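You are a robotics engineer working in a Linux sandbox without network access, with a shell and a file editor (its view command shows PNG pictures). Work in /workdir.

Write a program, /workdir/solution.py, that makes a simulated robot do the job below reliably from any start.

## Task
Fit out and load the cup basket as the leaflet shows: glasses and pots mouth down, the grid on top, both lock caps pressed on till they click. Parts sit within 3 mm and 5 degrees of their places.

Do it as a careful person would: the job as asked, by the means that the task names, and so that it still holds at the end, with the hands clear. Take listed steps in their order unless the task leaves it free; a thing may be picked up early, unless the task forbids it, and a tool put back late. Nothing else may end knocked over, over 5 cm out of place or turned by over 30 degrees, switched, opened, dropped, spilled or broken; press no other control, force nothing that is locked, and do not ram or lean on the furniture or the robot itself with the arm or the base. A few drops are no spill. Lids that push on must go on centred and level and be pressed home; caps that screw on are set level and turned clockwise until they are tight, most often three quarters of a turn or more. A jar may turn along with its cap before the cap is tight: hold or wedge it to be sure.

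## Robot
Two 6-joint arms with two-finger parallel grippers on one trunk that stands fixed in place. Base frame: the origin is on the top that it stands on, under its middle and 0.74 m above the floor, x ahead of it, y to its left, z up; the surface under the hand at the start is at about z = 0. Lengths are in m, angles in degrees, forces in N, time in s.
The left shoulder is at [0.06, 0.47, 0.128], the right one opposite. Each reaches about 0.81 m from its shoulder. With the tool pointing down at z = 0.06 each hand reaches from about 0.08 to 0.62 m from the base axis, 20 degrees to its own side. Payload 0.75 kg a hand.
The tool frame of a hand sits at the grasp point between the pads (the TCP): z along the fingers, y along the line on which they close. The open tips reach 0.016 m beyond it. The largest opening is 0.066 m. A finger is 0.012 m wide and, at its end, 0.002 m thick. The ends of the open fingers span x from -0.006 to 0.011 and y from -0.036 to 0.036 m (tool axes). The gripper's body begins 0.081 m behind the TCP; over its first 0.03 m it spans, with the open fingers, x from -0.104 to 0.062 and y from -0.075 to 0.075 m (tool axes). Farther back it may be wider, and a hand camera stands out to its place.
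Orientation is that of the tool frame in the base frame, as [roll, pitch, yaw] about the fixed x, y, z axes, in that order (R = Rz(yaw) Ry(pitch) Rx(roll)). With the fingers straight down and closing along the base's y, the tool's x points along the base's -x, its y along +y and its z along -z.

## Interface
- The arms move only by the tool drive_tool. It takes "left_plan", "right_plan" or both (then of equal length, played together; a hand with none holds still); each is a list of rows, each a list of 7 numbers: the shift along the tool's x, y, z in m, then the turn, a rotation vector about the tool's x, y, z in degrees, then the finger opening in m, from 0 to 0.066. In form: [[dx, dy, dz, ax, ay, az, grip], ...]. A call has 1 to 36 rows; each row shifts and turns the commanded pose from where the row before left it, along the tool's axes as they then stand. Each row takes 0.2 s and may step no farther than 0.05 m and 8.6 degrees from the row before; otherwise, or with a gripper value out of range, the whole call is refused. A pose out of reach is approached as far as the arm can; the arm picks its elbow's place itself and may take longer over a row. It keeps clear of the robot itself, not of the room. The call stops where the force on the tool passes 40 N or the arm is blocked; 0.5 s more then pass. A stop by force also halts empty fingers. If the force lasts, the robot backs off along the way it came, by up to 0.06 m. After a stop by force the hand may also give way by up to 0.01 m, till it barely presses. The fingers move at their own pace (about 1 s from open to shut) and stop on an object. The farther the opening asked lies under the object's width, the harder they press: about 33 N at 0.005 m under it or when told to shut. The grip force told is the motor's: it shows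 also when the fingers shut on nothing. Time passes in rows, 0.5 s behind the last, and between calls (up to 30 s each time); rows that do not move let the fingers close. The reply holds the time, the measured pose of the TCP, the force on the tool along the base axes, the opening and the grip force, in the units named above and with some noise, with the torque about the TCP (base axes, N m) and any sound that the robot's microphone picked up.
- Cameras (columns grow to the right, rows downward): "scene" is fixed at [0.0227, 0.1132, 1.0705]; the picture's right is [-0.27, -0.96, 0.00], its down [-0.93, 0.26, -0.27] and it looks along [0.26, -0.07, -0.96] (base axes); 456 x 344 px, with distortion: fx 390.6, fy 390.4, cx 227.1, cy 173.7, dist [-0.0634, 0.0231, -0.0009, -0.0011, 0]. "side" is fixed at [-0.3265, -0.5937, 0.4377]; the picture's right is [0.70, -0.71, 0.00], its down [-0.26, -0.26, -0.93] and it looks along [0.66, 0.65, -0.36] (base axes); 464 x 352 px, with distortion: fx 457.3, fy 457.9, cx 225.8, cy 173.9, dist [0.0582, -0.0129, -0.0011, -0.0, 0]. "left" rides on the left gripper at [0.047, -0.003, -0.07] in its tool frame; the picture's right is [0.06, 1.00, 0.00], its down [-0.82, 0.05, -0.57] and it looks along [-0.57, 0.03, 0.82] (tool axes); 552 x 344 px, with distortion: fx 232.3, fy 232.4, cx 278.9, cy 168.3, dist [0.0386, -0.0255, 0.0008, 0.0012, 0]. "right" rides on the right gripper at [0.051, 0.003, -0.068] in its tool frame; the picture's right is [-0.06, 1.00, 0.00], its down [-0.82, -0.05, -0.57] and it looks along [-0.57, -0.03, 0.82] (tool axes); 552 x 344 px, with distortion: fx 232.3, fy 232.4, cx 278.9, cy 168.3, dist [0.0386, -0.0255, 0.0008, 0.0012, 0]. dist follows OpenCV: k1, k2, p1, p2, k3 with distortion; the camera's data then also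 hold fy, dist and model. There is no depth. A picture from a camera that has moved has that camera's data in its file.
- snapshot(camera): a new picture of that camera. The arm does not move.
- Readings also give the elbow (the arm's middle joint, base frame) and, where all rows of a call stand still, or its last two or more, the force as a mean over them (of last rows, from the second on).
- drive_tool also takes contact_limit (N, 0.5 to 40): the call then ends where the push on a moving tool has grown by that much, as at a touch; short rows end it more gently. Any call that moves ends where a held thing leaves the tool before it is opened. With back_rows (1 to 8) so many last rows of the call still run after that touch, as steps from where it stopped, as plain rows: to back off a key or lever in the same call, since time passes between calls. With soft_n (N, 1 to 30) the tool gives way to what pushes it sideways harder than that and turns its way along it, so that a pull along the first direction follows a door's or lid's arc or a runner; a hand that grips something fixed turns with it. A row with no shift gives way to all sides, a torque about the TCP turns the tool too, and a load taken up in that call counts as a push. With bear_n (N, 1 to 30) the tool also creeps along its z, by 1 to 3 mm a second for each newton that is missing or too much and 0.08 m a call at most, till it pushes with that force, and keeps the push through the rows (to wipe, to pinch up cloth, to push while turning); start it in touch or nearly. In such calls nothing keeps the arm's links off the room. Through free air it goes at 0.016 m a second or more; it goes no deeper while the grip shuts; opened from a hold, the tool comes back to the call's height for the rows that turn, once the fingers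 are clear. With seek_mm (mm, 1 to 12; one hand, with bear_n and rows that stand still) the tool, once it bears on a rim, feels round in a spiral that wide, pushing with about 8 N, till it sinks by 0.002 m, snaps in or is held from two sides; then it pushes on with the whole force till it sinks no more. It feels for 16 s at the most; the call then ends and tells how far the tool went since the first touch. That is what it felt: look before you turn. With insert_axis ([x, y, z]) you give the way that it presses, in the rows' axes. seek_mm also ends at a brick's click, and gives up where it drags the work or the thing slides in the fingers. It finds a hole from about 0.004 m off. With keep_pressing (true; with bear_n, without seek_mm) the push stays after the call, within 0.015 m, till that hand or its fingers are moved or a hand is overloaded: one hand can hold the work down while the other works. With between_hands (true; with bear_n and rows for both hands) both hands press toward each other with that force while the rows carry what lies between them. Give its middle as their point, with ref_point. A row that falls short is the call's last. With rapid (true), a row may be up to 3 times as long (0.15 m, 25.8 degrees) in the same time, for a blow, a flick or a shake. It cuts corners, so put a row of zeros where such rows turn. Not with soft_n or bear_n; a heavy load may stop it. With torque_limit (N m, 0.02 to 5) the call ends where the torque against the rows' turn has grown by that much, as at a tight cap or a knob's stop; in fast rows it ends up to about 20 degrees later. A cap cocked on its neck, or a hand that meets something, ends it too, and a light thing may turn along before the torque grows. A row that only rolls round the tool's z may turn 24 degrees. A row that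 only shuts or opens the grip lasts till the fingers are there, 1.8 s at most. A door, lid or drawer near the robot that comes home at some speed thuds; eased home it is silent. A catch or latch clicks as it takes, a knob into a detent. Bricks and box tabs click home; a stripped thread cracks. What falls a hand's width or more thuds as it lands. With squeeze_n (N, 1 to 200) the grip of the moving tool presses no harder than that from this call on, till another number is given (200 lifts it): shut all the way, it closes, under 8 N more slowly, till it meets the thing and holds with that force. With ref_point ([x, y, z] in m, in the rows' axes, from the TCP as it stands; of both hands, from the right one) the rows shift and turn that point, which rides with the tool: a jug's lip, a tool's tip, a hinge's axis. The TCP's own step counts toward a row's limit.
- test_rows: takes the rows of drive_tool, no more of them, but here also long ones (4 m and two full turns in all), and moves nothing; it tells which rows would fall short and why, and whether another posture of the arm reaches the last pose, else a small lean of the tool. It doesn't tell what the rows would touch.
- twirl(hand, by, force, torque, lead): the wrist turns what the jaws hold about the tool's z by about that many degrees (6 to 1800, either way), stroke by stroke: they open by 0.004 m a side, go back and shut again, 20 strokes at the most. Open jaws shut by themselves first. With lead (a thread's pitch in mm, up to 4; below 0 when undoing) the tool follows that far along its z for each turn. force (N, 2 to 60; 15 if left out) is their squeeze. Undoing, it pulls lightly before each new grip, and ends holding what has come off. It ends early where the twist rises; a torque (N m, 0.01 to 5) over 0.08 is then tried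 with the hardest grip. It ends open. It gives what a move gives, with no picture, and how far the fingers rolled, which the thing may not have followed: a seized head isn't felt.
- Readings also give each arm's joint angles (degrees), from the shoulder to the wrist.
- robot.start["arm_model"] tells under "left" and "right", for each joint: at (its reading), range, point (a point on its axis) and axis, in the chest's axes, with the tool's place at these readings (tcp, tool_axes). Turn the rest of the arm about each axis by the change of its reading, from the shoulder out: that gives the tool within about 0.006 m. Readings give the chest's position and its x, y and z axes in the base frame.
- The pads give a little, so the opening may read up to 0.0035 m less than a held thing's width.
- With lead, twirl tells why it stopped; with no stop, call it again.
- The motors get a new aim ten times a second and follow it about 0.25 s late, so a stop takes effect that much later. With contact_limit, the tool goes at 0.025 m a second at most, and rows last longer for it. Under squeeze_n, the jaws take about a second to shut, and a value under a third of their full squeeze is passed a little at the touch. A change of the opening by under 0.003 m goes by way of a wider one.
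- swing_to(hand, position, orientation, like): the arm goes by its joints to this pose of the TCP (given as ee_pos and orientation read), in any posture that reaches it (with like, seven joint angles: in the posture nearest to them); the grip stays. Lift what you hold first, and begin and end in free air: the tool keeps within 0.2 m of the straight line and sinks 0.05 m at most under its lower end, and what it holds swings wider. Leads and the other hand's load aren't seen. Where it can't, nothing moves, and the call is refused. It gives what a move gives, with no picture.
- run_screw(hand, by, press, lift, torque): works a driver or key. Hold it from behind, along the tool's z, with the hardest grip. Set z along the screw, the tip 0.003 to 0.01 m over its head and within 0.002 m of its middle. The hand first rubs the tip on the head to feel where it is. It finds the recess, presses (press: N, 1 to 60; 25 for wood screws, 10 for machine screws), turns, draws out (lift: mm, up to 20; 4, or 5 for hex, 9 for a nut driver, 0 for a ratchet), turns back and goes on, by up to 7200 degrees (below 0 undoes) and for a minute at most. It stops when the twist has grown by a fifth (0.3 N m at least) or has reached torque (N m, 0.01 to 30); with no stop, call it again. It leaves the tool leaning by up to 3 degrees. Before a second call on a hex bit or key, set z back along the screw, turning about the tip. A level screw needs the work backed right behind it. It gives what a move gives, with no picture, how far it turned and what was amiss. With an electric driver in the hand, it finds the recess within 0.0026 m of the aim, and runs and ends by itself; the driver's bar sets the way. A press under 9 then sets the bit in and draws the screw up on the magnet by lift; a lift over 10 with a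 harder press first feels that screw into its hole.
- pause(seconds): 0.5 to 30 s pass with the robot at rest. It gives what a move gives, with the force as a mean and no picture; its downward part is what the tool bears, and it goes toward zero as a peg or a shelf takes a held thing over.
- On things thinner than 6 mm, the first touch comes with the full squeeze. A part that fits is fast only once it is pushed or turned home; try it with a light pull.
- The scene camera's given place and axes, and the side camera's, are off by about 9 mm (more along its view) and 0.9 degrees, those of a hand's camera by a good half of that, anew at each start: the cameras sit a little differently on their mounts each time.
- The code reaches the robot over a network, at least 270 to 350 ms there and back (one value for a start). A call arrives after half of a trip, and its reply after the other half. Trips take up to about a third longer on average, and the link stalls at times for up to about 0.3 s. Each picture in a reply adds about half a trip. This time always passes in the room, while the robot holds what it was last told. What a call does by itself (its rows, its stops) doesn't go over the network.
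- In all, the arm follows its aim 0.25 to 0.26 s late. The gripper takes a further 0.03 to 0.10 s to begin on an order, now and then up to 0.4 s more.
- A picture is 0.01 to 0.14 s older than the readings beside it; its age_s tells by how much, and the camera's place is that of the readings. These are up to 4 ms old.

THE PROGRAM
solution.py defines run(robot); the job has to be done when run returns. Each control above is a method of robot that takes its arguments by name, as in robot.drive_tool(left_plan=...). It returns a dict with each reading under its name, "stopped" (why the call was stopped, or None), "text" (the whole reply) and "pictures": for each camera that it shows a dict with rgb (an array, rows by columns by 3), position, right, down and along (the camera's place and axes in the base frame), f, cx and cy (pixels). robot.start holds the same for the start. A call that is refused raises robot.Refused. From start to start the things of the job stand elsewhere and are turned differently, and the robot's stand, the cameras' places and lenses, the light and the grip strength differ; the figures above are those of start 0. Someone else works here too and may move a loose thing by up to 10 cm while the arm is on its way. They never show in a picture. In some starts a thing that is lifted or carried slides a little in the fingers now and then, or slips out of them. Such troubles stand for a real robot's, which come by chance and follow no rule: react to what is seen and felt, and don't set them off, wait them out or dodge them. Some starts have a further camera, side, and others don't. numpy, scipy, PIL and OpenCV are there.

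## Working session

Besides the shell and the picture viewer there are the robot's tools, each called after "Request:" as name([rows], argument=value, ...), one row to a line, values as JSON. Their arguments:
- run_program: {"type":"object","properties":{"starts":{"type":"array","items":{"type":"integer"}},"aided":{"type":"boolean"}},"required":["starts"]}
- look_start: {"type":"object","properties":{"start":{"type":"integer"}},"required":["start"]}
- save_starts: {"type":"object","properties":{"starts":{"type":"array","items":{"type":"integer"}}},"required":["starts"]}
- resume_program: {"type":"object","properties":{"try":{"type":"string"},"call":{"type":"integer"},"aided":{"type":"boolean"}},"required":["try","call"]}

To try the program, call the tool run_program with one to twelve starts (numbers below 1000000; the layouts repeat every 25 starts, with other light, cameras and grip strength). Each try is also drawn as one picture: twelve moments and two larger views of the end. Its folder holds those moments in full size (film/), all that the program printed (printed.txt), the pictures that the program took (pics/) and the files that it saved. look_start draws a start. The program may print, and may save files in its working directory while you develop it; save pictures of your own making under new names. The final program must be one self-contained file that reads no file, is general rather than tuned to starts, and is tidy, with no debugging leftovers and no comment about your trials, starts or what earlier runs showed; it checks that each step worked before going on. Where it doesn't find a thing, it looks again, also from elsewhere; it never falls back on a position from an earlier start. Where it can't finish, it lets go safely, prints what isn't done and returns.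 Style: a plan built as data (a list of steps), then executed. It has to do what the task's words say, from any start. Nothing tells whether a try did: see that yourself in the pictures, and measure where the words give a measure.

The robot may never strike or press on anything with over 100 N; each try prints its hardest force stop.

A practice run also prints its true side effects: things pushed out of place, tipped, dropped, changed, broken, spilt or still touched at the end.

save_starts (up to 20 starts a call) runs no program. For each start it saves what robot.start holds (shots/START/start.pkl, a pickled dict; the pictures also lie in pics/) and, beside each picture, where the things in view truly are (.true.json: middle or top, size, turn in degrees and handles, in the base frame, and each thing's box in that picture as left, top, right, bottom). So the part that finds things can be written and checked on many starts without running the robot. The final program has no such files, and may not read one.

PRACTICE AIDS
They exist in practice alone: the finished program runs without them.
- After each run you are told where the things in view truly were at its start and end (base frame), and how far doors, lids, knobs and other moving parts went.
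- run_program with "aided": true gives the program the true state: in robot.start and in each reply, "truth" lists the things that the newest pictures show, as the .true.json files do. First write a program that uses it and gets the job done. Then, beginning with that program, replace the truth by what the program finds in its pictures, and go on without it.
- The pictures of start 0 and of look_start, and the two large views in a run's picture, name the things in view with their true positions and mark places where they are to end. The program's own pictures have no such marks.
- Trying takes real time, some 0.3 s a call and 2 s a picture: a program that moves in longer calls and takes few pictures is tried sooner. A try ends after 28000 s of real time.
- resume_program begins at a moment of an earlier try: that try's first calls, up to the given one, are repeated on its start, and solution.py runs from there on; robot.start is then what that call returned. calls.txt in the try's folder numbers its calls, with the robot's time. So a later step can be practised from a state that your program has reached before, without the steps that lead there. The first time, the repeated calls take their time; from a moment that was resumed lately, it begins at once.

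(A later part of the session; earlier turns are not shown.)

```bash
cd /workdir && cat src/d_arm.py src/e_planner.py
```

```text
# ---------------------------------------------------------------- arms

DOWN = np.diag([-1.0, 1.0, -1.0])
TOOL_AXES = np.array([[0, 0, 1], [0, 1, 0], [-1, 0, 0]], float)
PAD = np.array([3.0, 0.0, 10.0])
WIDE = 66.0
WRIST_REACH = 590.0
JOINT_LOW = np.radians([-170, 12, 0, -100, 12, -165])
JOINT_HIGH = np.radians([170, 175, 155, 100, 121, 165])


def leaning(degrees):
    """A tool pointing down, its fingers swung forward along x by that much."""
    return spin(-Y * np.radians(degrees)) @ DOWN


class Arm:
    """One arm. Its joints read a little off and trail their command; both are made up for here."""

    def __init__(self, robot, name, pair):
        self.robot, self.name, self.pair = robot, name, pair
        start = robot.start
        model = start['arm_model'][name]
        shoulder, elbow, wrist, tcp = 1000 * np.array([model['point'][i] for i in (1, 3, 5)] + [model['tcp']])
        self.links = norm([elbow - shoulder, wrist - elbow, tcp - wrist], axis=1)
        self.shoulder = shoulder + 1000 * np.array(start['chest position'])
        self.side = np.sign(self.shoulder[1])
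        self.offsets = np.zeros(6)
        self.trim = np.zeros(6)
        self.drift = shift()
        self.load = None
        self.opening = WIDE
        self.note(start)
        self.aim, self.aim_known = self.tool, False
        self.mount = self.told_mount = inv(self.tool) @ Shot.told_frame(start['pictures'][name])

    def note(self, reply):
        rotation = Rotation.from_euler('xyz', reply[f'{self.name}_orientation'], degrees=True).as_matrix()
        self.joints = self.inverse(self.drift @ pose(rotation, 1000 * np.array(reply[f'{self.name}_ee_pos'])))
        self.width = 1000 * reply[f'{self.name}_grip_width']
        self.force = np.array(reply[f'{self.name}_force'])

    def displace(self, offset):
        """Take the whole arm to stand that far from where it was thought to."""
        self.shoulder, self.drift, self.aim = self.shoulder + offset, shift(*offset) @ self.drift, shift(*offset) @ self.aim

    def holds(self, shape):
        return max(shape.grip.width - 7, 1) < self.width < shape.grip.width + 4

    @property
    def tool(self):
        return self.forward(self.joints + self.offsets)

    def bulk(self, tool):
        """The hand and its load as things, with the tool at the given pose."""
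        if self.load is None:
            return [Thing(hand_shape(round(self.opening)), tool)]
        return [Thing(hand_shape(round(self.load.shape.grip.width)), tool), Thing(self.load.shape, tool @ self.load.frame)]

    def forward(self, joints):
        waist, lift, bend, roll, pitch, twirl = joints
        upper = spin(Z * waist) @ spin(-Y * lift)
        fore = upper @ spin(Y * bend)
        hand = fore @ spin(X * roll) @ spin(Y * pitch) @ spin(X * twirl)
        return pose(hand @ TOOL_AXES, self.shoulder + self.links @ [upper[:, 0], fore[:, 0], hand[:, 0]])

    def wrist(self, tool):
        """The wrist's place, from the shoulder."""
        return tool[:3, 3] - self.links[2] * tool[:3, 2] - self.shoulder

    def inverse(self, tool):
        upper, fore, _ = self.links
        wrist = self.wrist(tool)
        bend = np.arccos(np.clip((wrist @ wrist - upper ** 2 - fore ** 2) / (2 * upper * fore), -1, 1))
        lift = np.arctan2(wrist[2], norm(wrist[:2])) + np.arctan2(fore * np.sin(bend), upper + fore * np.cos(bend))
        waist = np.arctan2(wrist[1], wrist[0])
        rest = (spin(Z * waist) @ spin(Y * (bend - lift))).T @ tool[:3, :3] @ TOOL_AXES.T
        return np.array([waist, lift, bend, np.arctan2(rest[1, 0], -rest[2, 0]),
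                         np.arccos(np.clip(rest[0, 0], -1, 1)), np.arctan2(rest[0, 1], rest[0, 2])])

    def reaches(self, tool, spare=0.0):
        wrist = self.wrist(tool)
        if norm(wrist) > WRIST_REACH - spare or norm(wrist[:2]) < 120:
            return False
        joints, body = self.inverse(tool) - self.offsets, carry(tool, -110 * Z) - self.shoulder
        meets_base = body[2] < 100 and norm(body[:2]) < 135 + 45 * min(abs(joints[5]), 1) + min(180 - tilt(tool), 20)
        return not meets_base and np.all((JOINT_LOW < joints) & (joints < JOINT_HIGH))

    def drawn_in(self, tool):
        """The pose, brought toward the shoulder as far as is needed to reach it."""
        wrist = self.wrist(tool)
        allowed = np.sqrt((WRIST_REACH + 5) ** 2 - wrist[2] ** 2)
        return shift(*wrist[:2] * min(0, allowed / norm(wrist[:2]) - 1)) @ tool

    def lag(self, joints, ways):
        """How far each joint trails its command when it moves the given way (-1 to 1)."""
        reach = norm(self.wrist(self.forward(joints))[:2]) / 500
        sag = np.array([0, 1.35 * reach - 0.18, -0.55, 0, -0.05, 0])
        friction = np.array([0.1, 0.86 * reach - 0.05, 0.35, 0.1, 0.15, 0.1])
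        return np.radians(sag + friction * ways) + self.trim

    def resync(self):
        """Give the robot a command that is known exactly."""
        aim = inv(self.drift) @ self.drawn_in(self.forward(self.joints + self.lag(self.joints, np.zeros(6))))
        angles = Rotation.from_matrix(aim[:3, :3]).as_euler('xyz', degrees=True).round(1)
        position = (aim[:3, 3] / 1000).round(4)
        try:
            reply = self.robot.swing_to(hand=self.name, position=position.tolist(), orientation=angles.tolist())
        except self.robot.Refused:
            return
        for arm in self.pair:
            arm.note(reply)
        self.aim = self.drift @ pose(Rotation.from_euler('xyz', angles, degrees=True).as_matrix(), 1000 * position)
        self.aim_known = not reply['stopped']

    def drive(self, aims):
        """Send commanded poses, one per row; returns the replies' text."""
        heard, aims = '', list(aims)
        while aims:
            rows = []
            while aims and len(rows) < 36:
                twist = to_twist(inv(self.aim) @ aims[0])
                excess = max(norm(twist[:3]) / 45, norm(twist[3:]) / 140)
                if excess > 1:
                    twist /= np.ceil(excess)
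                else:
                    aims.pop(0)
                metres, degrees = (twist[:3] / 1000).round(4), np.degrees(twist[3:] / 1000).round(2)
                self.aim = self.aim @ pose(spin(np.radians(degrees)), 1000 * metres)
                rows.append([*metres.tolist(), *degrees.tolist(), round(float(self.opening) / 1000, 4)])
            try:
                reply = self.robot.drive_tool(**{f'{self.name}_plan': rows})
                for arm in self.pair:
                    arm.note(reply)
                heard += reply['text']
                problem = reply['stopped'] or ('out of reach' in reply['text'] and 'a pose was out of reach')
            except self.robot.Refused as refusal:
                problem = str(refusal)
            if problem:
                self.aim = self.forward(self.joints + self.lag(self.joints, np.zeros(6)))
                self.aim_known = False
                raise Trouble(f'the {self.name} arm stopped: {problem}')
        return heard

    def follow(self, tools):
        """Take the tool through poses, one per row, leading each joint by its lag."""
        path = [self.joints] + [self.inverse(self.drawn_in(tool)) - self.offsets for tool in tools]
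        return self.drive([self.forward(joints + self.lag(joints, np.tanh((joints - path[max(i - 3, 0)]) / 0.0015)))
                           for i, joints in enumerate(path[1:])])

    def creep(self, *stations, pace=4.0):
        """Go straight to each of some poses close by, at so many mm a row."""
        tools = []
        for start, end in zip((self.tool, *stations), stations):
            twist = to_twist(inv(start) @ end)
            count = 1 + int(max(norm(twist[:3]), norm(twist[3:]) / 8) / pace)
            tools += [start @ from_twist(twist * (i + 1) / count) for i in range(count)]
        return self.follow(tools)

    def settle(self, tool, within, point=PAD, pace=4.0):
        """Creep to a pose till a point of the tool frame is within so many mm of where it should be."""
        tool = self.drawn_in(tool)
        for count in range(8):
            self.creep(tool, pace=pace)
            miss = np.r_[carry(tool, point) - carry(self.tool, point), to_twist(tool @ inv(self.tool))[3:]]
            if norm(miss * (1, 1, 0.25, 0.02, 0.02, 0.06)) < within:
                return
            if count and norm(miss[:3]) > 7:
                raise Trouble(f'something is in the way of the {self.name} hand')
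            self.trim = np.clip(self.trim + 0.35 * (self.inverse(tool) - self.offsets - self.joints), -0.012, 0.012)

    def grip(self, opening):
        self.opening = opening
        self.drive([self.aim] * 3)

    def snap(self):
        picture = self.robot.snapshot(camera=self.name)['pictures'][self.name]
        self.joints = self.inverse(self.drift @ Shot.told_frame(picture) @ inv(self.told_mount))
        shot = Shot(picture, self.tool @ self.mount)
        shot.block_fingers(self.tool, self.width)
        return shot

    def fit_mount(self, pictures):
        """Find how the camera truly sits on the hand, from the fingers in its pictures."""
        mount = self.told_mount
        shots = [Shot(picture, mount) for picture in pictures]
        fingers = finger_shape(self.width)
        steps = np.r_[0:13:1.5, -12:0:1.5]
        frame = best_of(shots, fingers, [shift(*mount[:3, :3] @ step) for step in lattice(steps, steps, steps * 1.3)])
        found = fit(shots, fingers, frame, (3, 3, 3, 6, 6, 6), spans=(6, 4, 3, 2, 2), pivot=mount[:3, 3])
        if found.quality < 0.6:
            raise Trouble(f'the {self.name} fingers are not made out')
        self.mount = inv(found.frame) @ mount

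    def fit_offsets(self, views, basket):
        """Find the joints' offsets from (joint readings, basket seen from the tool) pairs.

        Returns the basket's pose and the worst misfit.
        """
        def misfits(values):
            frame = inv(basket @ from_twist(np.r_[values[6:8], 0, 0, 0, values[8]]))
            return np.concatenate([
                to_twist(frame @ self.forward(joints + values[:6] / 1000) @ seen) * (1, 1, 1, 0.1, 0.1, 0.2)
                for joints, seen in views] + [0.3 * values / (6, 6, 6, 40, 40, 40, 200, 200, 200)])

        best = least_squares(misfits, np.zeros(9), method='lm', max_nfev=60)
        self.offsets = best.x[:6] / 1000
        return basket @ from_twist(np.r_[best.x[6:8], 0, 0, 0, best.x[8]]), abs(best.fun[:-9]).max()


# ---------------------------------------------------------------- planning

SAFE_HEIGHT = 112.0
RELEASE = 7.0
LOOK_BACK = shift(0, 25, -120)
LEANS = (0, 10, -10, 20, -20, 28, 35)
RIGHTING_LEANS = (45, -45, 55, -55, 65, 92, -92, 110, -110, 140, -130)

# A way to hold a part: the part's pose, turned to suit, and the tool's pose in the part's frame.
Hold = namedtuple('Hold', 'cost frame tool')


def cloud_of(things):
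    return np.vstack([carry(thing.frame, thing.shape.cloud) for thing in things])


def lowest(things):
    return min(carry(thing.frame, thing.shape.corners)[:, 2].min() for thing in things)


def clearance(things, cloud):
    """How far the things keep from a cloud of points, up to 40 mm."""
    least = 40.0
    for thing in things:
        low, high = thing.shape.boxes.transpose(1, 0, 2)
        local = (cloud - thing.frame[:3, 3]) @ thing.frame[:3, :3]
        local = local[np.all((low.min(0) - 40 < local) & (local < high.max(0) + 40), axis=1), None]
        outside = np.maximum(low - local, local - high)
        least = (norm(np.maximum(outside, 0), axis=2) + np.minimum(outside.max(2), 0)).min(initial=least)
    return least


def joint_path(arm, stations):
    """Poses a row apart that lead through the stations, given as joint angles."""
    tools = []
    for start, end in zip(stations, stations[1:]):
        marks = [arm.forward(joints) for joints in np.linspace(start, end, 5)]
        twists = np.array([to_twist(inv(a) @ b) for a, b in zip(marks, marks[1:])])
        rows = max(norm(twists[:, :3], axis=1).sum() / 28, norm(twists[:, 3:], axis=1).sum() / 100)
        shares = np.linspace(0, 1, int(np.ceil(rows - 0.001)) + 1)[1:]
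        shares -= 0.06 * np.sin(2 * np.pi * shares)
        tools += [arm.forward(start + share * (end - start)) for share in shares]
    return tools


def route(arm, goal, cloud):
    """The freest way to the goal. Longer ways pass over everything that may stand on the table."""
    ends = [arm.tool, arm.drawn_in(goal)]
    margins = np.array([min(clearance(arm.bulk(tool), cloud), 22) - 2 for tool in ends])
    floor = min(SAFE_HEIGHT, *(lowest(arm.bulk(tool)) for tool in ends))

    def station(tool, height, tuck):
        wrist = arm.wrist(tool)[:2]
        raised = arm.drawn_in(shift(z=max(0, height - lowest(arm.bulk(tool)))) @ tool)
        return arm.inverse(shift(*-wrist * np.clip(tuck, 0, max(norm(wrist) - 220, 0)) / norm(wrist)) @ raised)

    def freedom(tool):
        bulk, distances = arm.bulk(tool), np.array([apart(tool, end) for end in ends])
        if lowest(bulk) < (SAFE_HEIGHT if distances.min() > 45 else floor) - 8:
            return 0
        return (clearance(bulk, cloud) + 3) / max(min(20, *(margins + distances / 10)) + 3, 0.1)

    best = (0.35, None)
    for height, tuck in [(0, 0)] + list(itertools.product((SAFE_HEIGHT, 160, 220), (0, 40, 100, 180))):
        first, last = ([station(tool, height, min(tuck, 30)), station(tool, height, tuck)] for tool in ends)
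        tools = joint_path(arm, [arm.inverse(ends[0]), *first, *last[::-1], arm.inverse(ends[1])])
        best = max(best, (min(map(freedom, tools), default=1), tools), key=lambda option: option[0])
        if best[0] >= 1:
            break
    if best[1] is None:
        raise Trouble(f'the {arm.name} arm has no free way')
    return best[1]


def viewpoint(arm, target, distance, dip, things, heading=None):
    """A free tool pose whose camera looks at the target from about that distance, dip and heading."""
    radial = bearing(target - arm.shoulder)
    cloud = cloud_of(things)
    tall = [thing for thing in things if thing.shape in (LEAFLET, MAST)]
    options = lattice(radial + arm.side * np.arange(-48, 85, 12), range(30, 91, 8),
                      distance * np.array([0.85, 1, 1.15, 1.3, 1.5]), (17, 25))
    off_heading = options[:, 0] - radial if heading is None else 2 * wrapped(options[:, 0] - heading, 180)
    costs = (off_heading / 40) ** 2 + (((options[:, 1:] - (dip, distance, 17)) / (12, 45, 8)) ** 2).sum(1)
    for azimuth, slope, length, off_axis in options[np.argsort(costs + abs(options[:, 0] - radial) / 60)]:
        rotation = spin(Z * np.radians(azimuth)) @ leaning(90 - slope - off_axis)
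        eye = target - length * rotation @ spin(-Y * np.radians(off_axis)) @ Z
        tool = pose(rotation, eye - rotation @ arm.mount[:3, 3])
        if (arm.reaches(tool) and lowest(arm.bulk(tool)) > SAFE_HEIGHT and clearance(arm.bulk(tool), cloud) > 38
                and not hidden(eye, target + lattice((-40, 40), (-40, 40), (0,)), tall).all()):
            return tool
    raise Trouble(f'the {arm.name} hand has no view of {target.round()}')


def grips_of(thing):
    """The (cost, tool pose in the thing's frame) pairs with which a thing may be taken."""
    points, leans = thing.shape.grip.points, LEANS
    if not upright(thing.frame):
        points, leans = np.outer((0.65, 0.8, 0.4), thing.shape.height * Z), RIGHTING_LEANS
    return [(3 * rank, shift(*point) @ pose(leaning(lean)) @ shift(*-PAD)) for rank, point in enumerate(points) for lean in leans]


def best_hold(arm, shape, frame, grip, cloud, taking, spare=0.0):
    """The best turn of a grip for taking a part from a pose or leaving it there; None if none will do."""
    hand = hand_shape(round(shape.grip.opening if taking else shape.grip.width + RELEASE))
    holds = []
    for degrees in shape.turns:
        tool = frame @ turn(Z, degrees) @ grip
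        raised = shift(z=shape.grip.entry + 4) @ tool
        if abs(tool[2, 1]) < 0.3 and arm.reaches(raised, spare) and arm.reaches(tool) and lowest([Thing(hand, tool)]) > 0:
            away = arm.drawn_in(tool @ LOOK_BACK if taking else shift(z=20) @ raised)
            gap = clearance([Thing(hand, tool)], cloud)
            if gap > 3 and arm.reaches(away, -10) and clearance([Thing(hand, raised), Thing(hand, away)], cloud) > 8:
                joints = arm.inverse(raised)
                slant = ((180 - tilt(tool)) / 20) ** 2 + 100 * tool[2, 1] ** 2
                strain = 0.6 / joints[2] ** 2 + 0.2 / joints[4] ** 2 + joints[5] ** 2 / 3
                holds.append(Hold(60 / gap + slant + strain, frame @ turn(Z, degrees), grip))
    return min(holds, key=lambda hold: hold.cost, default=None)
```

```bash
cd /workdir && cat src/a_geometry.py | sed -n 1,99p; cat dev/w.py; cat dev/dbg.py; cat lg; cat dev/show.py
```

```text
"""Fit out and load the cup basket as its leaflet shows.

Every part has an edge model that is fitted to the pictures. The arms first calibrate
themselves on the basket. Each step of PLAN then finds a part, picks it up, measures how it
sits in the fingers, sets it in its place and checks it there.

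Lengths are in mm. A pose is a 4 x 4 matrix; a twist is a shift (mm) and a turn (mrad).
"""
import contextlib
import copy
import functools
import itertools
from collections import namedtuple

import cv2
import numpy as np
from scipy.optimize import least_squares
from scipy.spatial.transform import Rotation

cv2.setNumThreads(1)


class Trouble(Exception):
    """Something did not go as planned; the step has to be looked at anew."""


# ---------------------------------------------------------------- poses

norm = np.linalg.norm
inv = np.linalg.inv
X, Y, Z = np.eye(3)


def pose(rotation, position=(0, 0, 0)):
    result = np.eye(4)
    result[:3, :3] = rotation
    result[:3, 3] = position
    return result


def shift(x=0.0, y=0.0, z=0.0):
    return pose(np.eye(3), (x, y, z))


def spin(vector):
    """The rotation matrix of a rotation vector in radians."""
    return cv2.Rodrigues(np.asarray(vector, float))[0]


def turn(axis, degrees):
    return pose(spin(axis * np.radians(degrees)))


def from_twist(twist):
    return pose(spin(twist[3:] / 1000), twist[:3])


def to_twist(frame):
    return np.r_[frame[:3, 3], 1000 * Rotation.from_matrix(frame[:3, :3]).as_rotvec()]


def carry(frame, points):
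    return np.asarray(points) @ frame[:3, :3].T + frame[:3, 3]


def bearing(vector):
    return np.degrees(np.arctan2(vector[1], vector[0]))


def wrapped(degrees, period=360):
    return (degrees + period / 2) % period - period / 2


def tilt(frame):
    return np.degrees(np.arccos(np.clip(frame[2, 2], -1, 1)))


def upright(frame):
    return tilt(frame) < 30


def apart(first, second):
    """How far two poses lie apart, seen from above."""
    return norm(first[:2, 3] - second[:2, 3])


def levelled(frame, z):
    return shift(frame[0, 3], frame[1, 3], z) @ turn(Z, bearing(frame[:, 0]))


def swivelled(frame, degrees):
    """The pose turned about the vertical through its own origin."""
    return pose(spin(Z * np.radians(degrees)) @ frame[:3, :3], frame[:3, 3])


def lattice(*axes):
    return np.array(list(itertools.product(*axes)), float)


import sys,time;sys.path.insert(0,'/workdir/dev')
import os;os.environ['OPENBLAS_NUM_THREADS']='1'
from u import pickle,json,glob,mont,snaps,zoom,plot
from lib import *
np.set_printoptions(precision=2,suppress=True,linewidth=170)
def over(shot,things,k=1.5,flip=True,covers=(),text=True,im=None):
    im=im if im is not None else cv2.resize(shot.picture['rgb'],None,fx=k,fy=k,interpolation=cv2.INTER_CUBIC);L=[]
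    for t in things:
        P=shot.visible_edges(t.shape,t.frame,covers);u,n=shot.trace(P,t.frame)
        if not len(P): continue
        o=shot.edge_offsets(t.shape.colour,u,n,1.5)
        for (x,y),e in zip(u,o): cv2.circle(im,(int((x+.5)*k*16-8),int((y+.5)*k*16-8)),10,(0,255,0) if abs(e)<.8 else (255,0,255),-1,cv2.LINE_AA,4)
        L.append((u.mean(0)*k,'%s %.2f'%(t.shape.name[:5],t.quality)))
    if flip: im=im[::-1,::-1].copy()
    for c,s in L if text else (): cv2.putText(im,s,tuple(int(v) for v in (np.array(im.shape[1::-1])-c if flip else c)),0,.45,(255,255,0),1)
    return im
def xyy(T): return np.r_[T[:3,3],bearing(T[:,0]),tilt(T)]
def shots006(s,idx):
    st=pickle.load(open(f'shots/{s}/start.pkl','rb'));C=pickle.load(open('dev/cal.pkl','rb'))
    class R: start=st
    S=snaps(f'006_start{s}');out=[]
    for i in idx:
        A=Arm(R,S[i]['cam']);A.mount,A.offsets,b=C[s,A.name];A.note(S[i]['read']);sh=A.shot_of(S[i]);sh.basket=Thing(BASKET,b);sh.arm=A;out.append(sh)
    return out
import lib as _lib
SHAPES={v.name:v for k,v in vars(_lib).items() if isinstance(v,Shape)};SHAPES.update({k+'.rim':v.rim for k,v in list(SHAPES.items()) if hasattr(v,'rim')});SHAPES['rim']=BASKET.rim
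def _things(L): return [Thing(Shape('hand',b) if b is not None else SHAPES[n],f) for n,f,b in L]
class Run:
    def __init__(s,name):
        s.d=glob.glob(f'runs/{name}')[-1] if '_' in name else name;s.SH,s.F=pickle.load(open(s.d+'/fits.pkl','rb'))
    def shot(s,n,frame=None,covers=()):
        m=s.SH[n];p=dict(m,rgb=cv2.imread(f'{s.d}/sh/{n}.jpg')[:,:,::-1].copy());sh=Shot(p,m['frame'] if frame is None else frame);sh.n=n
        if 'mount' in m: sh.tool=sh.frame@inv(m['mount']);sh.block_fingers(sh.tool,m['width'])
        sh.covers=_things(covers);return sh
    def fit(s,i):
        "list of (shot with covers, shape, guess, frame)"
        return [(s.shot(*x[:3]),SHAPES[x[3]],x[4],x[5]) for x in s.F[i]['S']]
    def ims(s,i,k=1.4,guess=False):
        D={}
        for sh,shape,g,f in s.fit(i): D[sh.n]=over(sh,[Thing(shape,g if guess else f)],k,text=False,flip=False,im=D.get(sh.n))
        for n in D:
            D[n]=D[n][::-1,::-1].copy();cv2.putText(D[n],'%s #%d sh%d'%(s.d[5:],i,n),(4,16),0,.5,(255,255,0),1)
        return list(D.values())
import re
def bench(R,cls=None):
    L=open(R.d+'/log.txt').read();c=re.search(r'CAL.*\)\] \[(.*?)\] leaflet \[(.*?)\] \[(.*?)\]',L);b,l,e=[np.array(x.split(),float) for x in c.groups()]
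    class Rb: start=pickle.load(open('shots/0/start.pkl','rb'))
    J=(cls or Job)(Rb);J.basket=Thing(BASKET,shift(*b[:3])@turn(Z,b[3]));J.leaflet=Thing(LEAFLET,shift(*l[:3])@turn(Y,30));J.scene_error=shift(*e);J.home=b[:2]
    m=re.search(r'\n *(\d+) MAP (.*) missing',L);J.map=[Thing(SHAPES[n.strip()],shift(*v[:3])@turn(Z,v[3])) for n,v in ((n,np.array(v.split(),float)) for n,v in re.findall(r'([a-z ]+) \[(.*?)\]',m[2]))];J.tmap=int(m[1])
    return J
import os, pickle, time, traceback
np.set_printoptions(precision=1, suppress=True, linewidth=200)
_L = open('log.txt', 'w'); _T = [0]; _SH = []; _FITS = []
def log(*a): print('%4.0f' % _T[0], *a, file=_L, flush=True)
def _xy(T): return np.r_[T[:3, 3], bearing(T[:, 0]), tilt(T)]
def wrap(cls, name, before=None, after=None):
    f = cls[name] if isinstance(cls, dict) else getattr(cls, name, None)
    if f is None: return
    def g(*a, **k):
        if before: before(*a, **k)
        r = f(*a, **k)
        if after: after(r, *a, **k)
        return r
    if isinstance(cls, dict): cls[name] = g
    else: setattr(cls, name, g)
def _note(r, s, reply):
    _T[0] = reply.get('time', _T[0]); s.force = np.array(reply[s.name + '_force'])
    for l in reply.get('text', '').split('\n'):
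        if s.name == 'left' and any(w in l for w in ('sound', 'click', 'thud', 'heard')): log('HEARD', l[:200])
    if reply.get('stopped'): log('STOP', s.name, reply['stopped'], _xy(s.tool), s.force, s.width)
wrap(Arm, 'note', after=_note)
def _shot(r, s, picture, frame=None):
    s.n = len(_SH); _SH.append({k: v for k, v in picture.items() if k != 'rgb'}); os.makedirs('sh', exist_ok=True)
    cv2.imwrite(f'sh/{s.n}.jpg', picture['rgb'][:, :, ::-1], [cv2.IMWRITE_JPEG_QUALITY, 97, cv2.IMWRITE_JPEG_SAMPLING_FACTOR, cv2.IMWRITE_JPEG_SAMPLING_FACTOR_444])
    _SH[-1]['frame'] = s.frame
wrap(Shot, '__init__', after=_shot)
wrap(Arm, 'snap', after=lambda r, s: _SH[r.n].update(arm=s.name, mount=s.mount, width=s.width, joints=s.joints))
def _ser(ts): return [(t.shape.name, t.frame.copy(), t.shape.boxes if t.shape.name == 'hand' else None) for t in ts]
def _fit(r, sightings, slack, spans):
    who = [f.name for f in traceback.extract_stack()[:-1] if f.name not in ('g', '<listcomp>', '<genexpr>', '<lambda>', 'fit', 'measure', 'refined')][-1]
    nm = lambda s: s.name + '.rim' * (isinstance(s, Perforated) and not s.holes)
    _FITS.append(dict(who=who, t=_T[0], slack=slack, S=[(s.n, s.frame.copy(), _ser(list(s.covers) + list(c)), nm(shape), at(r[0] * 0), at(r[0]), a, b) for (s, shape, at, c), a, b in zip(sightings, r[1], r[2])]))
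    if who not in ('basket_guesses','identify') and not (who == 'track_mesh' and len(spans) == 2):
        log('    fit#%d' % (len(_FITS) - 1), who, ' '.join('%s[%d] %d/%d' % (x[3], x[0], x[6], x[7]) for x in _FITS[-1]['S']), r[0] if slack[0] > .01 else '')
wrap(globals(), 'adjust', after=_fit)
wrap(Trouble, '__init__', before=lambda s, m: log('TROUBLE', m))
wrap(Arm, 'settle', after=lambda r, s, tool, *a, **k: log('   settle', s.name, to_twist(inv(tool) @ s.tool), 'F', s.force))
wrap(Arm, 'grip', after=lambda r, s, o: log('   grip', s.name, o, '%.1f' % s.width, 'F', s.force))
wrap(Bench, 'go', before=lambda s, a, t: log('   go', a.name, t[:3, 3], np.degrees(a.inverse(t)).round()))
wrap(Bench, 'calibrate', after=lambda r, s: log('CAL', [(1000 * a.offsets).round() for a in s.arms], _xy(s.basket.frame), 'leaflet', _xy(s.leaflet.frame), s.scene_error[:2, 3]))
wrap(Bench, 'survey', after=lambda r, s, *a: log('MAP', '; '.join('%s %s %.2f' % (t.shape.name, _xy(t.frame)[:4].round(), t.quality) for t in s.loose), 'missing', [m.name for m in s.missing()]))
wrap(Job, 'advance', before=lambda s, st: log('STEP', st.shape.name, st[1:], 'cpu %.0f' % time.process_time()))
wrap(Job, 'grasp', before=lambda s, m: log('  pick', m.arm.name, m.thing.shape.name, _xy(m.take.frame), 'lean %.0f' % (180 - tilt(m.take.tool)), 'at', carry(m.take.tool, PAD), 'cost %.1f' % m.cost))
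wrap(Arm, 'creep', after=lambda r, s, *t, **k: log('     creep', s.name, to_twist(inv(t[-1] @ s.load.frame) @ s.tool @ s.load.frame) if s.load else to_twist(inv(t[-1]) @ s.tool), 'F', s.force, 'trim', 1000 * s.trim))
wrap(Job, 'slide_basket', before=lambda s, m: (log('SLIDE', (m.leave.frame - m.take.frame)[:2, 3]), print('slide', (m.leave.frame - m.take.frame)[:2, 3].round())))
wrap(Job, 'set_down', before=lambda s, a, f: log('RELAY', a.name, f[:3, 3]))
wrap(Arm, 'follow', after=lambda r, s, tools: len(tools) == 1 and traceback.extract_stack()[-3].name == 'press' and log('   press', to_twist(inv(tools[0]) @ s.tool), 'z %.1f' % s.tool[2, 3], 'F', s.force, 'w %.1f' % s.width))
wrap(Job, 'miss', after=lambda r, s, a, p: log('  miss', r, 'F', a.force, 'pad', carry(inv(a.load.frame), PAD), 'w %.1f' % a.width))
wrap(globals(), 'sits_right', after=lambda r, st, f: log('  CHECK', st.shape.name, to_twist(inv(place_of(st)) @ f), r))
wrap(globals(), 'presence', after=lambda r, s, t, *c: traceback.extract_stack()[-3].name != 'identify' and log('    presence', t.shape.name, '%.2f' % r))
_print = print
_ND = []
def print(*a, **k): _print(*a, **k) if k else None if str(a[0]).startswith('Not done') and (_ND.append(1) or len(_ND) > 1) else _print('%.0f' % _T[0], *[str(x)[:100] if i == 0 and str(x).startswith('Trouble') else x for i, x in enumerate(a)])
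_run = run
def run(robot):
    try: _run(robot)
    except Exception: log(traceback.format_exc()); print('' if 'Trouble' in traceback.format_exc()[-200:] else traceback.format_exc()[-350:])
    finally:
        pickle.dump((_SH, _FITS), open('fits.pkl', 'wb')); print('end t=%.0f cpu=%.0f shots=%d' % (_T[0], time.process_time(), len(_SH)))
#!/bin/bash
# lg run t0 t1 [width] : condensed log between two times
awk -v a=$2 -v b=$3 '$1+0>=a && $1+0<=b' /workdir/runs/$1/log.txt | grep -v "track_mesh\|sight_basket\|detect\|creep" | cut -c1-${4:-175}
# show.py [k=1.4] [c=2] run fit fit sN ... run2 ...
from w import *
ims=[];k=1.4;c=2
for a in sys.argv[1:]:
    if a[:2]=='k=': k=float(a[2:])
    elif a[:2]=='c=': c=int(a[2:])
    elif '_' in a: R=Run(a)
    elif a[0]=='s':
        im=cv2.resize(R.shot(int(a[1:])).picture['rgb'][::-1,::-1],None,fx=k,fy=k,interpolation=cv2.INTER_CUBIC);cv2.putText(im,R.d[5:]+' '+a,(4,16),0,.5,(255,255,0),1);ims.append(im)
    else: ims+=R.ims(int(a),k)
mont(ims,'v/a.png',c)
```

```bash
cd /workdir && grep -n "STEP grid" runs/030_start37/log.txt | head -3; t=$(grep "STEP grid" runs/030_start37/log.txt | head -1 | awk '{print $1}'); ./lg 030_start37 $t $((t+100)) 200 | head -70
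```

```text
969:1182 STEP grid (0, 0, 73.5, 0) cpu 81
1108:1268 STEP grid (0, 0, 73.5, 0) cpu 88
1175:1316 STEP grid (0, 0, 73.5, 0) cpu 91
1182    grip right 66.0 65.8 F [ 0.3  1.1 -1.8]
1182     fit#809 check basket[220] 146/167 shot glass[220] 79/85 shot glass[221] 47/69 [-0.2 -0.4 -0.1 -0.4 -2.1 -1.  -0.7 -0.3  1.2 -2.4 -3.6 -0.1]
1182     fit#810 check basket[220] 147/167 shot glass[220] 79/85 shot glass[221] 48/69 [-0.2 -0.4 -0.1 -0.5 -2.1 -1.   0.8 -0.3  1.2 -1.7 -3.4 -0.1]
1182     presence shot glass 0.77
1182   CHECK shot glass [-0.4  0.2  1.2 -2.  -1.5  0.9] True
1182 STEP grid (0, 0, 73.5, 0) cpu 81
1182    go right [311.  -84.  212.4] [57. 71. 75.  0. 68. -1.]
1185    go left [280.1 109.6 228. ] [-59.  84.  89.  -0.  58.   0.]
1186     fit#814 check basket[222] 192/198 cream pot[222] 66/72 cream pot[223] 68/69 [-0.4 -0.2  0.2 -0.1  1.9  0.6 -1.1  1.   0.5  7.1  2.6  0. ]
1186     fit#815 check basket[222] 191/197 cream pot[222] 66/72 cream pot[223] 68/69 [-0.4 -0.2  0.1  0.1  1.7  0.6 -1.1 -0.4  0.5  8.1  2.3  0. ]
1186     presence cream pot 0.83
1186   CHECK cream pot [-0.7  1.3  0.2  7.2  0.7 -0.6] True
1186     fit#816 check basket[222] 193/198 cream pot[222] 61/66 cream pot[223] 66/70 [ 0.  -0.  -0.1 -0.2 -0.1  0.  -0.6 -0.   0.2 13.7  2.6  0. ]
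1186     fit#817 check basket[222] 193/198 cream pot[222] 61/66 cream pot[223] 66/70 [ 0.  -0.  -0.1 -0.2 -0.1  0.  -0.6 -0.   0.2 13.7  2.6  0. ]
1186     presence cream pot 0.81
1186   CHECK cream pot [-0.7 -0.   0.3 13.9  2.6 -0. ] True
1186     fit#818 check basket[222] 192/199 cream pot[222] 66/66 cream pot[223] 80/85 [ 0.   0.  -0.1  0.  -0.  -0.4 -0.5  0.4  0.4 -5.8 -7.5  0. ]
1186     fit#819 check basket[222] 192/199 cream pot[222] 66/66 cream pot[223] 80/85 [ 0.   0.  -0.1  0.  -0.  -0.4 -0.5  0.4  0.4 -5.8 -7.5  0. ]
1186     presence cream pot 0.80
1186   CHECK cream pot [-0.6  0.4  0.5 -5.8 -7.5  0.4] True
1186     fit#820 check basket[222] 192/198 sauce pot[222] 60/68 sauce pot[223] 65/69 [ -0.1   0.    0.1   0.2   0.2   0.3  -0.4  -0.6   0.6 -12.1  -3.3  -0. ]
1186     fit#821 check basket[222] 192/198 sauce pot[222] 60/68 sauce pot[223] 65/69 [ -0.1   0.    0.1   0.2   0.2   0.3  -0.4  -0.6   0.6 -12.1  -3.3  -0. ]
1186     presence sauce pot 0.77
1186   CHECK sauce pot [ -0.4  -0.6   0.5 -12.3  -3.5  -0.3] True
1186     fit#822 check basket[222] 192/198 sauce pot[222] 59/64 sauce pot[223] 75/81 [  0.    0.   -0.    0.4  -0.2   0.1  -1.    0.7   0.6 -10.6  -0.5  -0. ]
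1186     fit#823 check basket[222] 192/198 sauce pot[222] 59/64 sauce pot[223] 75/81 [ 0.   0.  -0.   0.5 -0.2  0.1  0.4 -0.8  0.6 -9.2  0.5 -0. ]
1186     presence sauce pot 0.73
1186   CHECK sauce pot [ -1.1   0.6   0.6 -11.1  -0.3  -0.2] True
1186     fit#824 check basket[222] 192/198 sauce pot[222] 58/65 sauce pot[223] 73/79 [  0.   -0.   -0.    0.1  -0.1  -0.3  -0.7  -0.5   0.4 -20.  -12.5  -0. ]
1186     fit#825 check basket[222] 192/199 sauce pot[222] 59/65 sauce pot[223] 72/78 [  0.    0.   -0.    0.3   0.   -0.3   0.7  -0.5   0.4 -19.  -10.8  -0. ]
1186     presence sauce pot 0.73
1186   CHECK sauce pot [ -0.7  -0.5   0.5 -20.  -12.4   0.3] True
1186     fit#826 check basket[222] 192/198 shot glass[222] 50/56 shot glass[223] 49/65 [ -0.1  -0.    0.1  -0.5   0.5   0.5   0.6   0.9   1.    8.5 -14.3   0.1]
1186     fit#827 check basket[222] 192/198 shot glass[222] 50/56 shot glass[223] 49/65 [ -0.1  -0.    0.1  -0.5   0.5   0.5   0.6   0.9   1.    8.5 -14.3   0.1]
1186     presence shot glass 0.80
1186   CHECK shot glass [  0.6   1.    0.8   9.  -14.8  -0.5] True
1186     fit#828 check basket[222] 192/198 shot glass[222] 53/83 shot glass[223] 69/89 [ 0.   0.  -0.1  0.1 -0.2 -0.1  0.4  0.1  0.7  6.5  1.5 -0.1]
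1186     fit#829 check basket[222] 192/198 shot glass[222] 53/83 shot glass[223] 69/89 [ 0.   0.  -0.1  0.1 -0.2 -0.1  0.4  0.1  0.7  6.5  1.5 -0.1]
1186     presence shot glass 0.77
1186   CHECK shot glass [0.4 0.1 0.8 6.4 1.6 0.1] True
1186     fit#830 check basket[222] 193/201 shot glass[222] 61/74 shot glass[223] 23/23 [ 0.  -0.  -0.   0.1 -0.  -0.2 -0.9  1.   1.   8.6  2.9  0. ]
1186     fit#831 check basket[222] 195/202 shot glass[222] 60/74 shot glass[223] 23/23 [-0.  -0.  -0.   0.2 -0.  -0.2 -0.9 -0.3  1.  11.5  2.9  0. ]
1186     presence shot glass 0.79
1186   CHECK shot glass [-0.9  1.1  1.   8.5  3.   0.2] True
1186    go left [280.  431.8 228. ] [-10. 104. 104.   0.  91. -10.]
1192    go right [ 270.5 -149.3  173.6] [ 56.  95. 118.   3.  25.  -4.]
1193   pick left grid [230.3 245.2   3.   21.5   0.4] lean 10 at [ 0.  0. 17.] cost 7.4
1193    go left [202.5 260.3 148.6] [-64.  97. 114.  11.  73. -89.]
1196     presence grid 0.87
1199    settle left [ 1.6 -0.7 -1.4  4.1  0.2  1.5] F [ 0.7 -0.3  1.8]
1199     fit#834 grasp grid[224] 313/314 grid[225] 218/218 [-0.1  0.2  0.2  0.   1.4 -0.5]
1199     fit#835 grasp grid[225] 218/218 [ 0.   0.1 -0.  -0.2  0.   0.3]
1199     presence grid 0.87
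1200    settle left [ 1.2 -0.5 -0.2  1.9 -1.1 -0.3] F [-1.2  1.2  1. ]
1205    settle left [-0.1 -0.9 -0.2  3.4  1.5 -2.7] F [ 0.1 -0.4 -1.3]
1207    grip left 0 13.3 F [ 1.5 -2.   1. ]
1208    go left [349.3  -9.4 145.9] [-57.  40.  37.  -6.  85.  35.]
1214     fit#839 measure_load basket[226] 0/0 grid[226] 155/163 grid.rim[227] 95/113 [ 4.8 -1.7  1.3 -1.5 -4.9 -4.5 -0.1 -0.1 -0.2  1.7  1.4 -0.8]
1214     fit#840 measure_load basket[226] 0/0 grid[226] 155/163 grid.rim[227] 95/113 [ 4.8 -1.7  1.3 -1.5 -4.9 -4.5 -0.1 -0.1 -0.2  1.7  1.4 -0.8]
1226    settle left [-0.8  0.6 -1.4 -5.3 -3.6  0.2] F [-0.3  0.5 -0.7]
1226     fit#844 measure_load basket[228] 0/0 grid[228] 162/165 grid.rim[229] 119/131 [ 4.2 -1.4  1.4 -1.2 -6.3 -1.1 -0.   0.   0.1  0.4  0.8  0.6]
1226     fit#845 measure_load basket[228] 0/0 grid[228] 162/165 grid.rim[229] 119/131 [ 4.2 -1.4  1.4 -1.2 -6.3 -1.1 -0.   0.   0.1  0.4  0.8  0.6]
1226   miss [ 1.6  0.6 23.4  2.9 -1.9 -1.7] F [-0.3  0.5 -0.7] pad [ 0.2  0.  17.3] w 13.3
1236    settle left [-0.4 -0.3 -0.8 -0.7  0.1 -3.6] F [ 0.1  1.1 -0.4]
1236     fit#849 measure_load basket[230] 0/0 grid[230] 162/165 grid.rim[231] 120/133 [ 3.9 -1.7  1.3 -1.8 -6.4  0.2 -0.  -0.   0.   0.3 -0.3  0.8]
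1236     fit#850 measure_load basket[230] 0/0 grid[230] 162/165 grid.rim[231] 120/133 [ 3.9 -1.7  1.3 -1.8 -6.4  0.2 -0.  -0.   0.   0.3 -0.3  0.8]
1236   miss [ 0.8 -0.3 23.9  0.6 -0.3  3.6] F [ 0.1  1.1 -0.4] pad [ 0.2  0.  17.3] w 13.3
1239     fit#854 measure_load basket[232] 0/0 grid[232] 165/165 grid.rim[233] 131/145 [ 3.5 -1.5  1.1 -0.9 -5.8 -0.   0.  -0.   0.   0.9  7.6  1.5]
1239     fit#855 measure_load basket[232] 0/0 grid[232] 165/165 grid.rim[233] 131/145 [ 3.5 -1.5  1.1 -0.9 -5.8 -0.   0.  -0.   0.   0.9  7.6  1.5]
1239   miss [ 1.9  0.3 16.8  2.6 -1.4  7.2] F [ 3.1 -4.6  8.3] pad [ 0.2  0.1 17.2] w 13.3
```

```bash
cd /workdir && ./py dev/show.py k=1.6 c=2 030_start37 840 030_start32 929 && ls runs | tail -50 | tr '\n' ' '
```

```text
019_start14 019_start3 019_start4 019_start5 019_start9 020_start0 020_start10 020_start11 020_start2 021_start0 021_start11 021_start2 021_start7 022_start2 023_start0 023_start1 023_start11 023_start13 023_start2 023_start7 024_start10 024_start12 024_start14 024_start15 024_start16 024_start17 024_start3 024_start4 024_start5 024_start6 024_start8 024_start9 025_start41 025_start6 026_start27 026_start31 026_start35 026_start37 027_start27 027_start31 027_start37 027_start60 028_start60 029_start27 030_start27 030_start28 030_start29 030_start31 030_start32 030_start37 
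```

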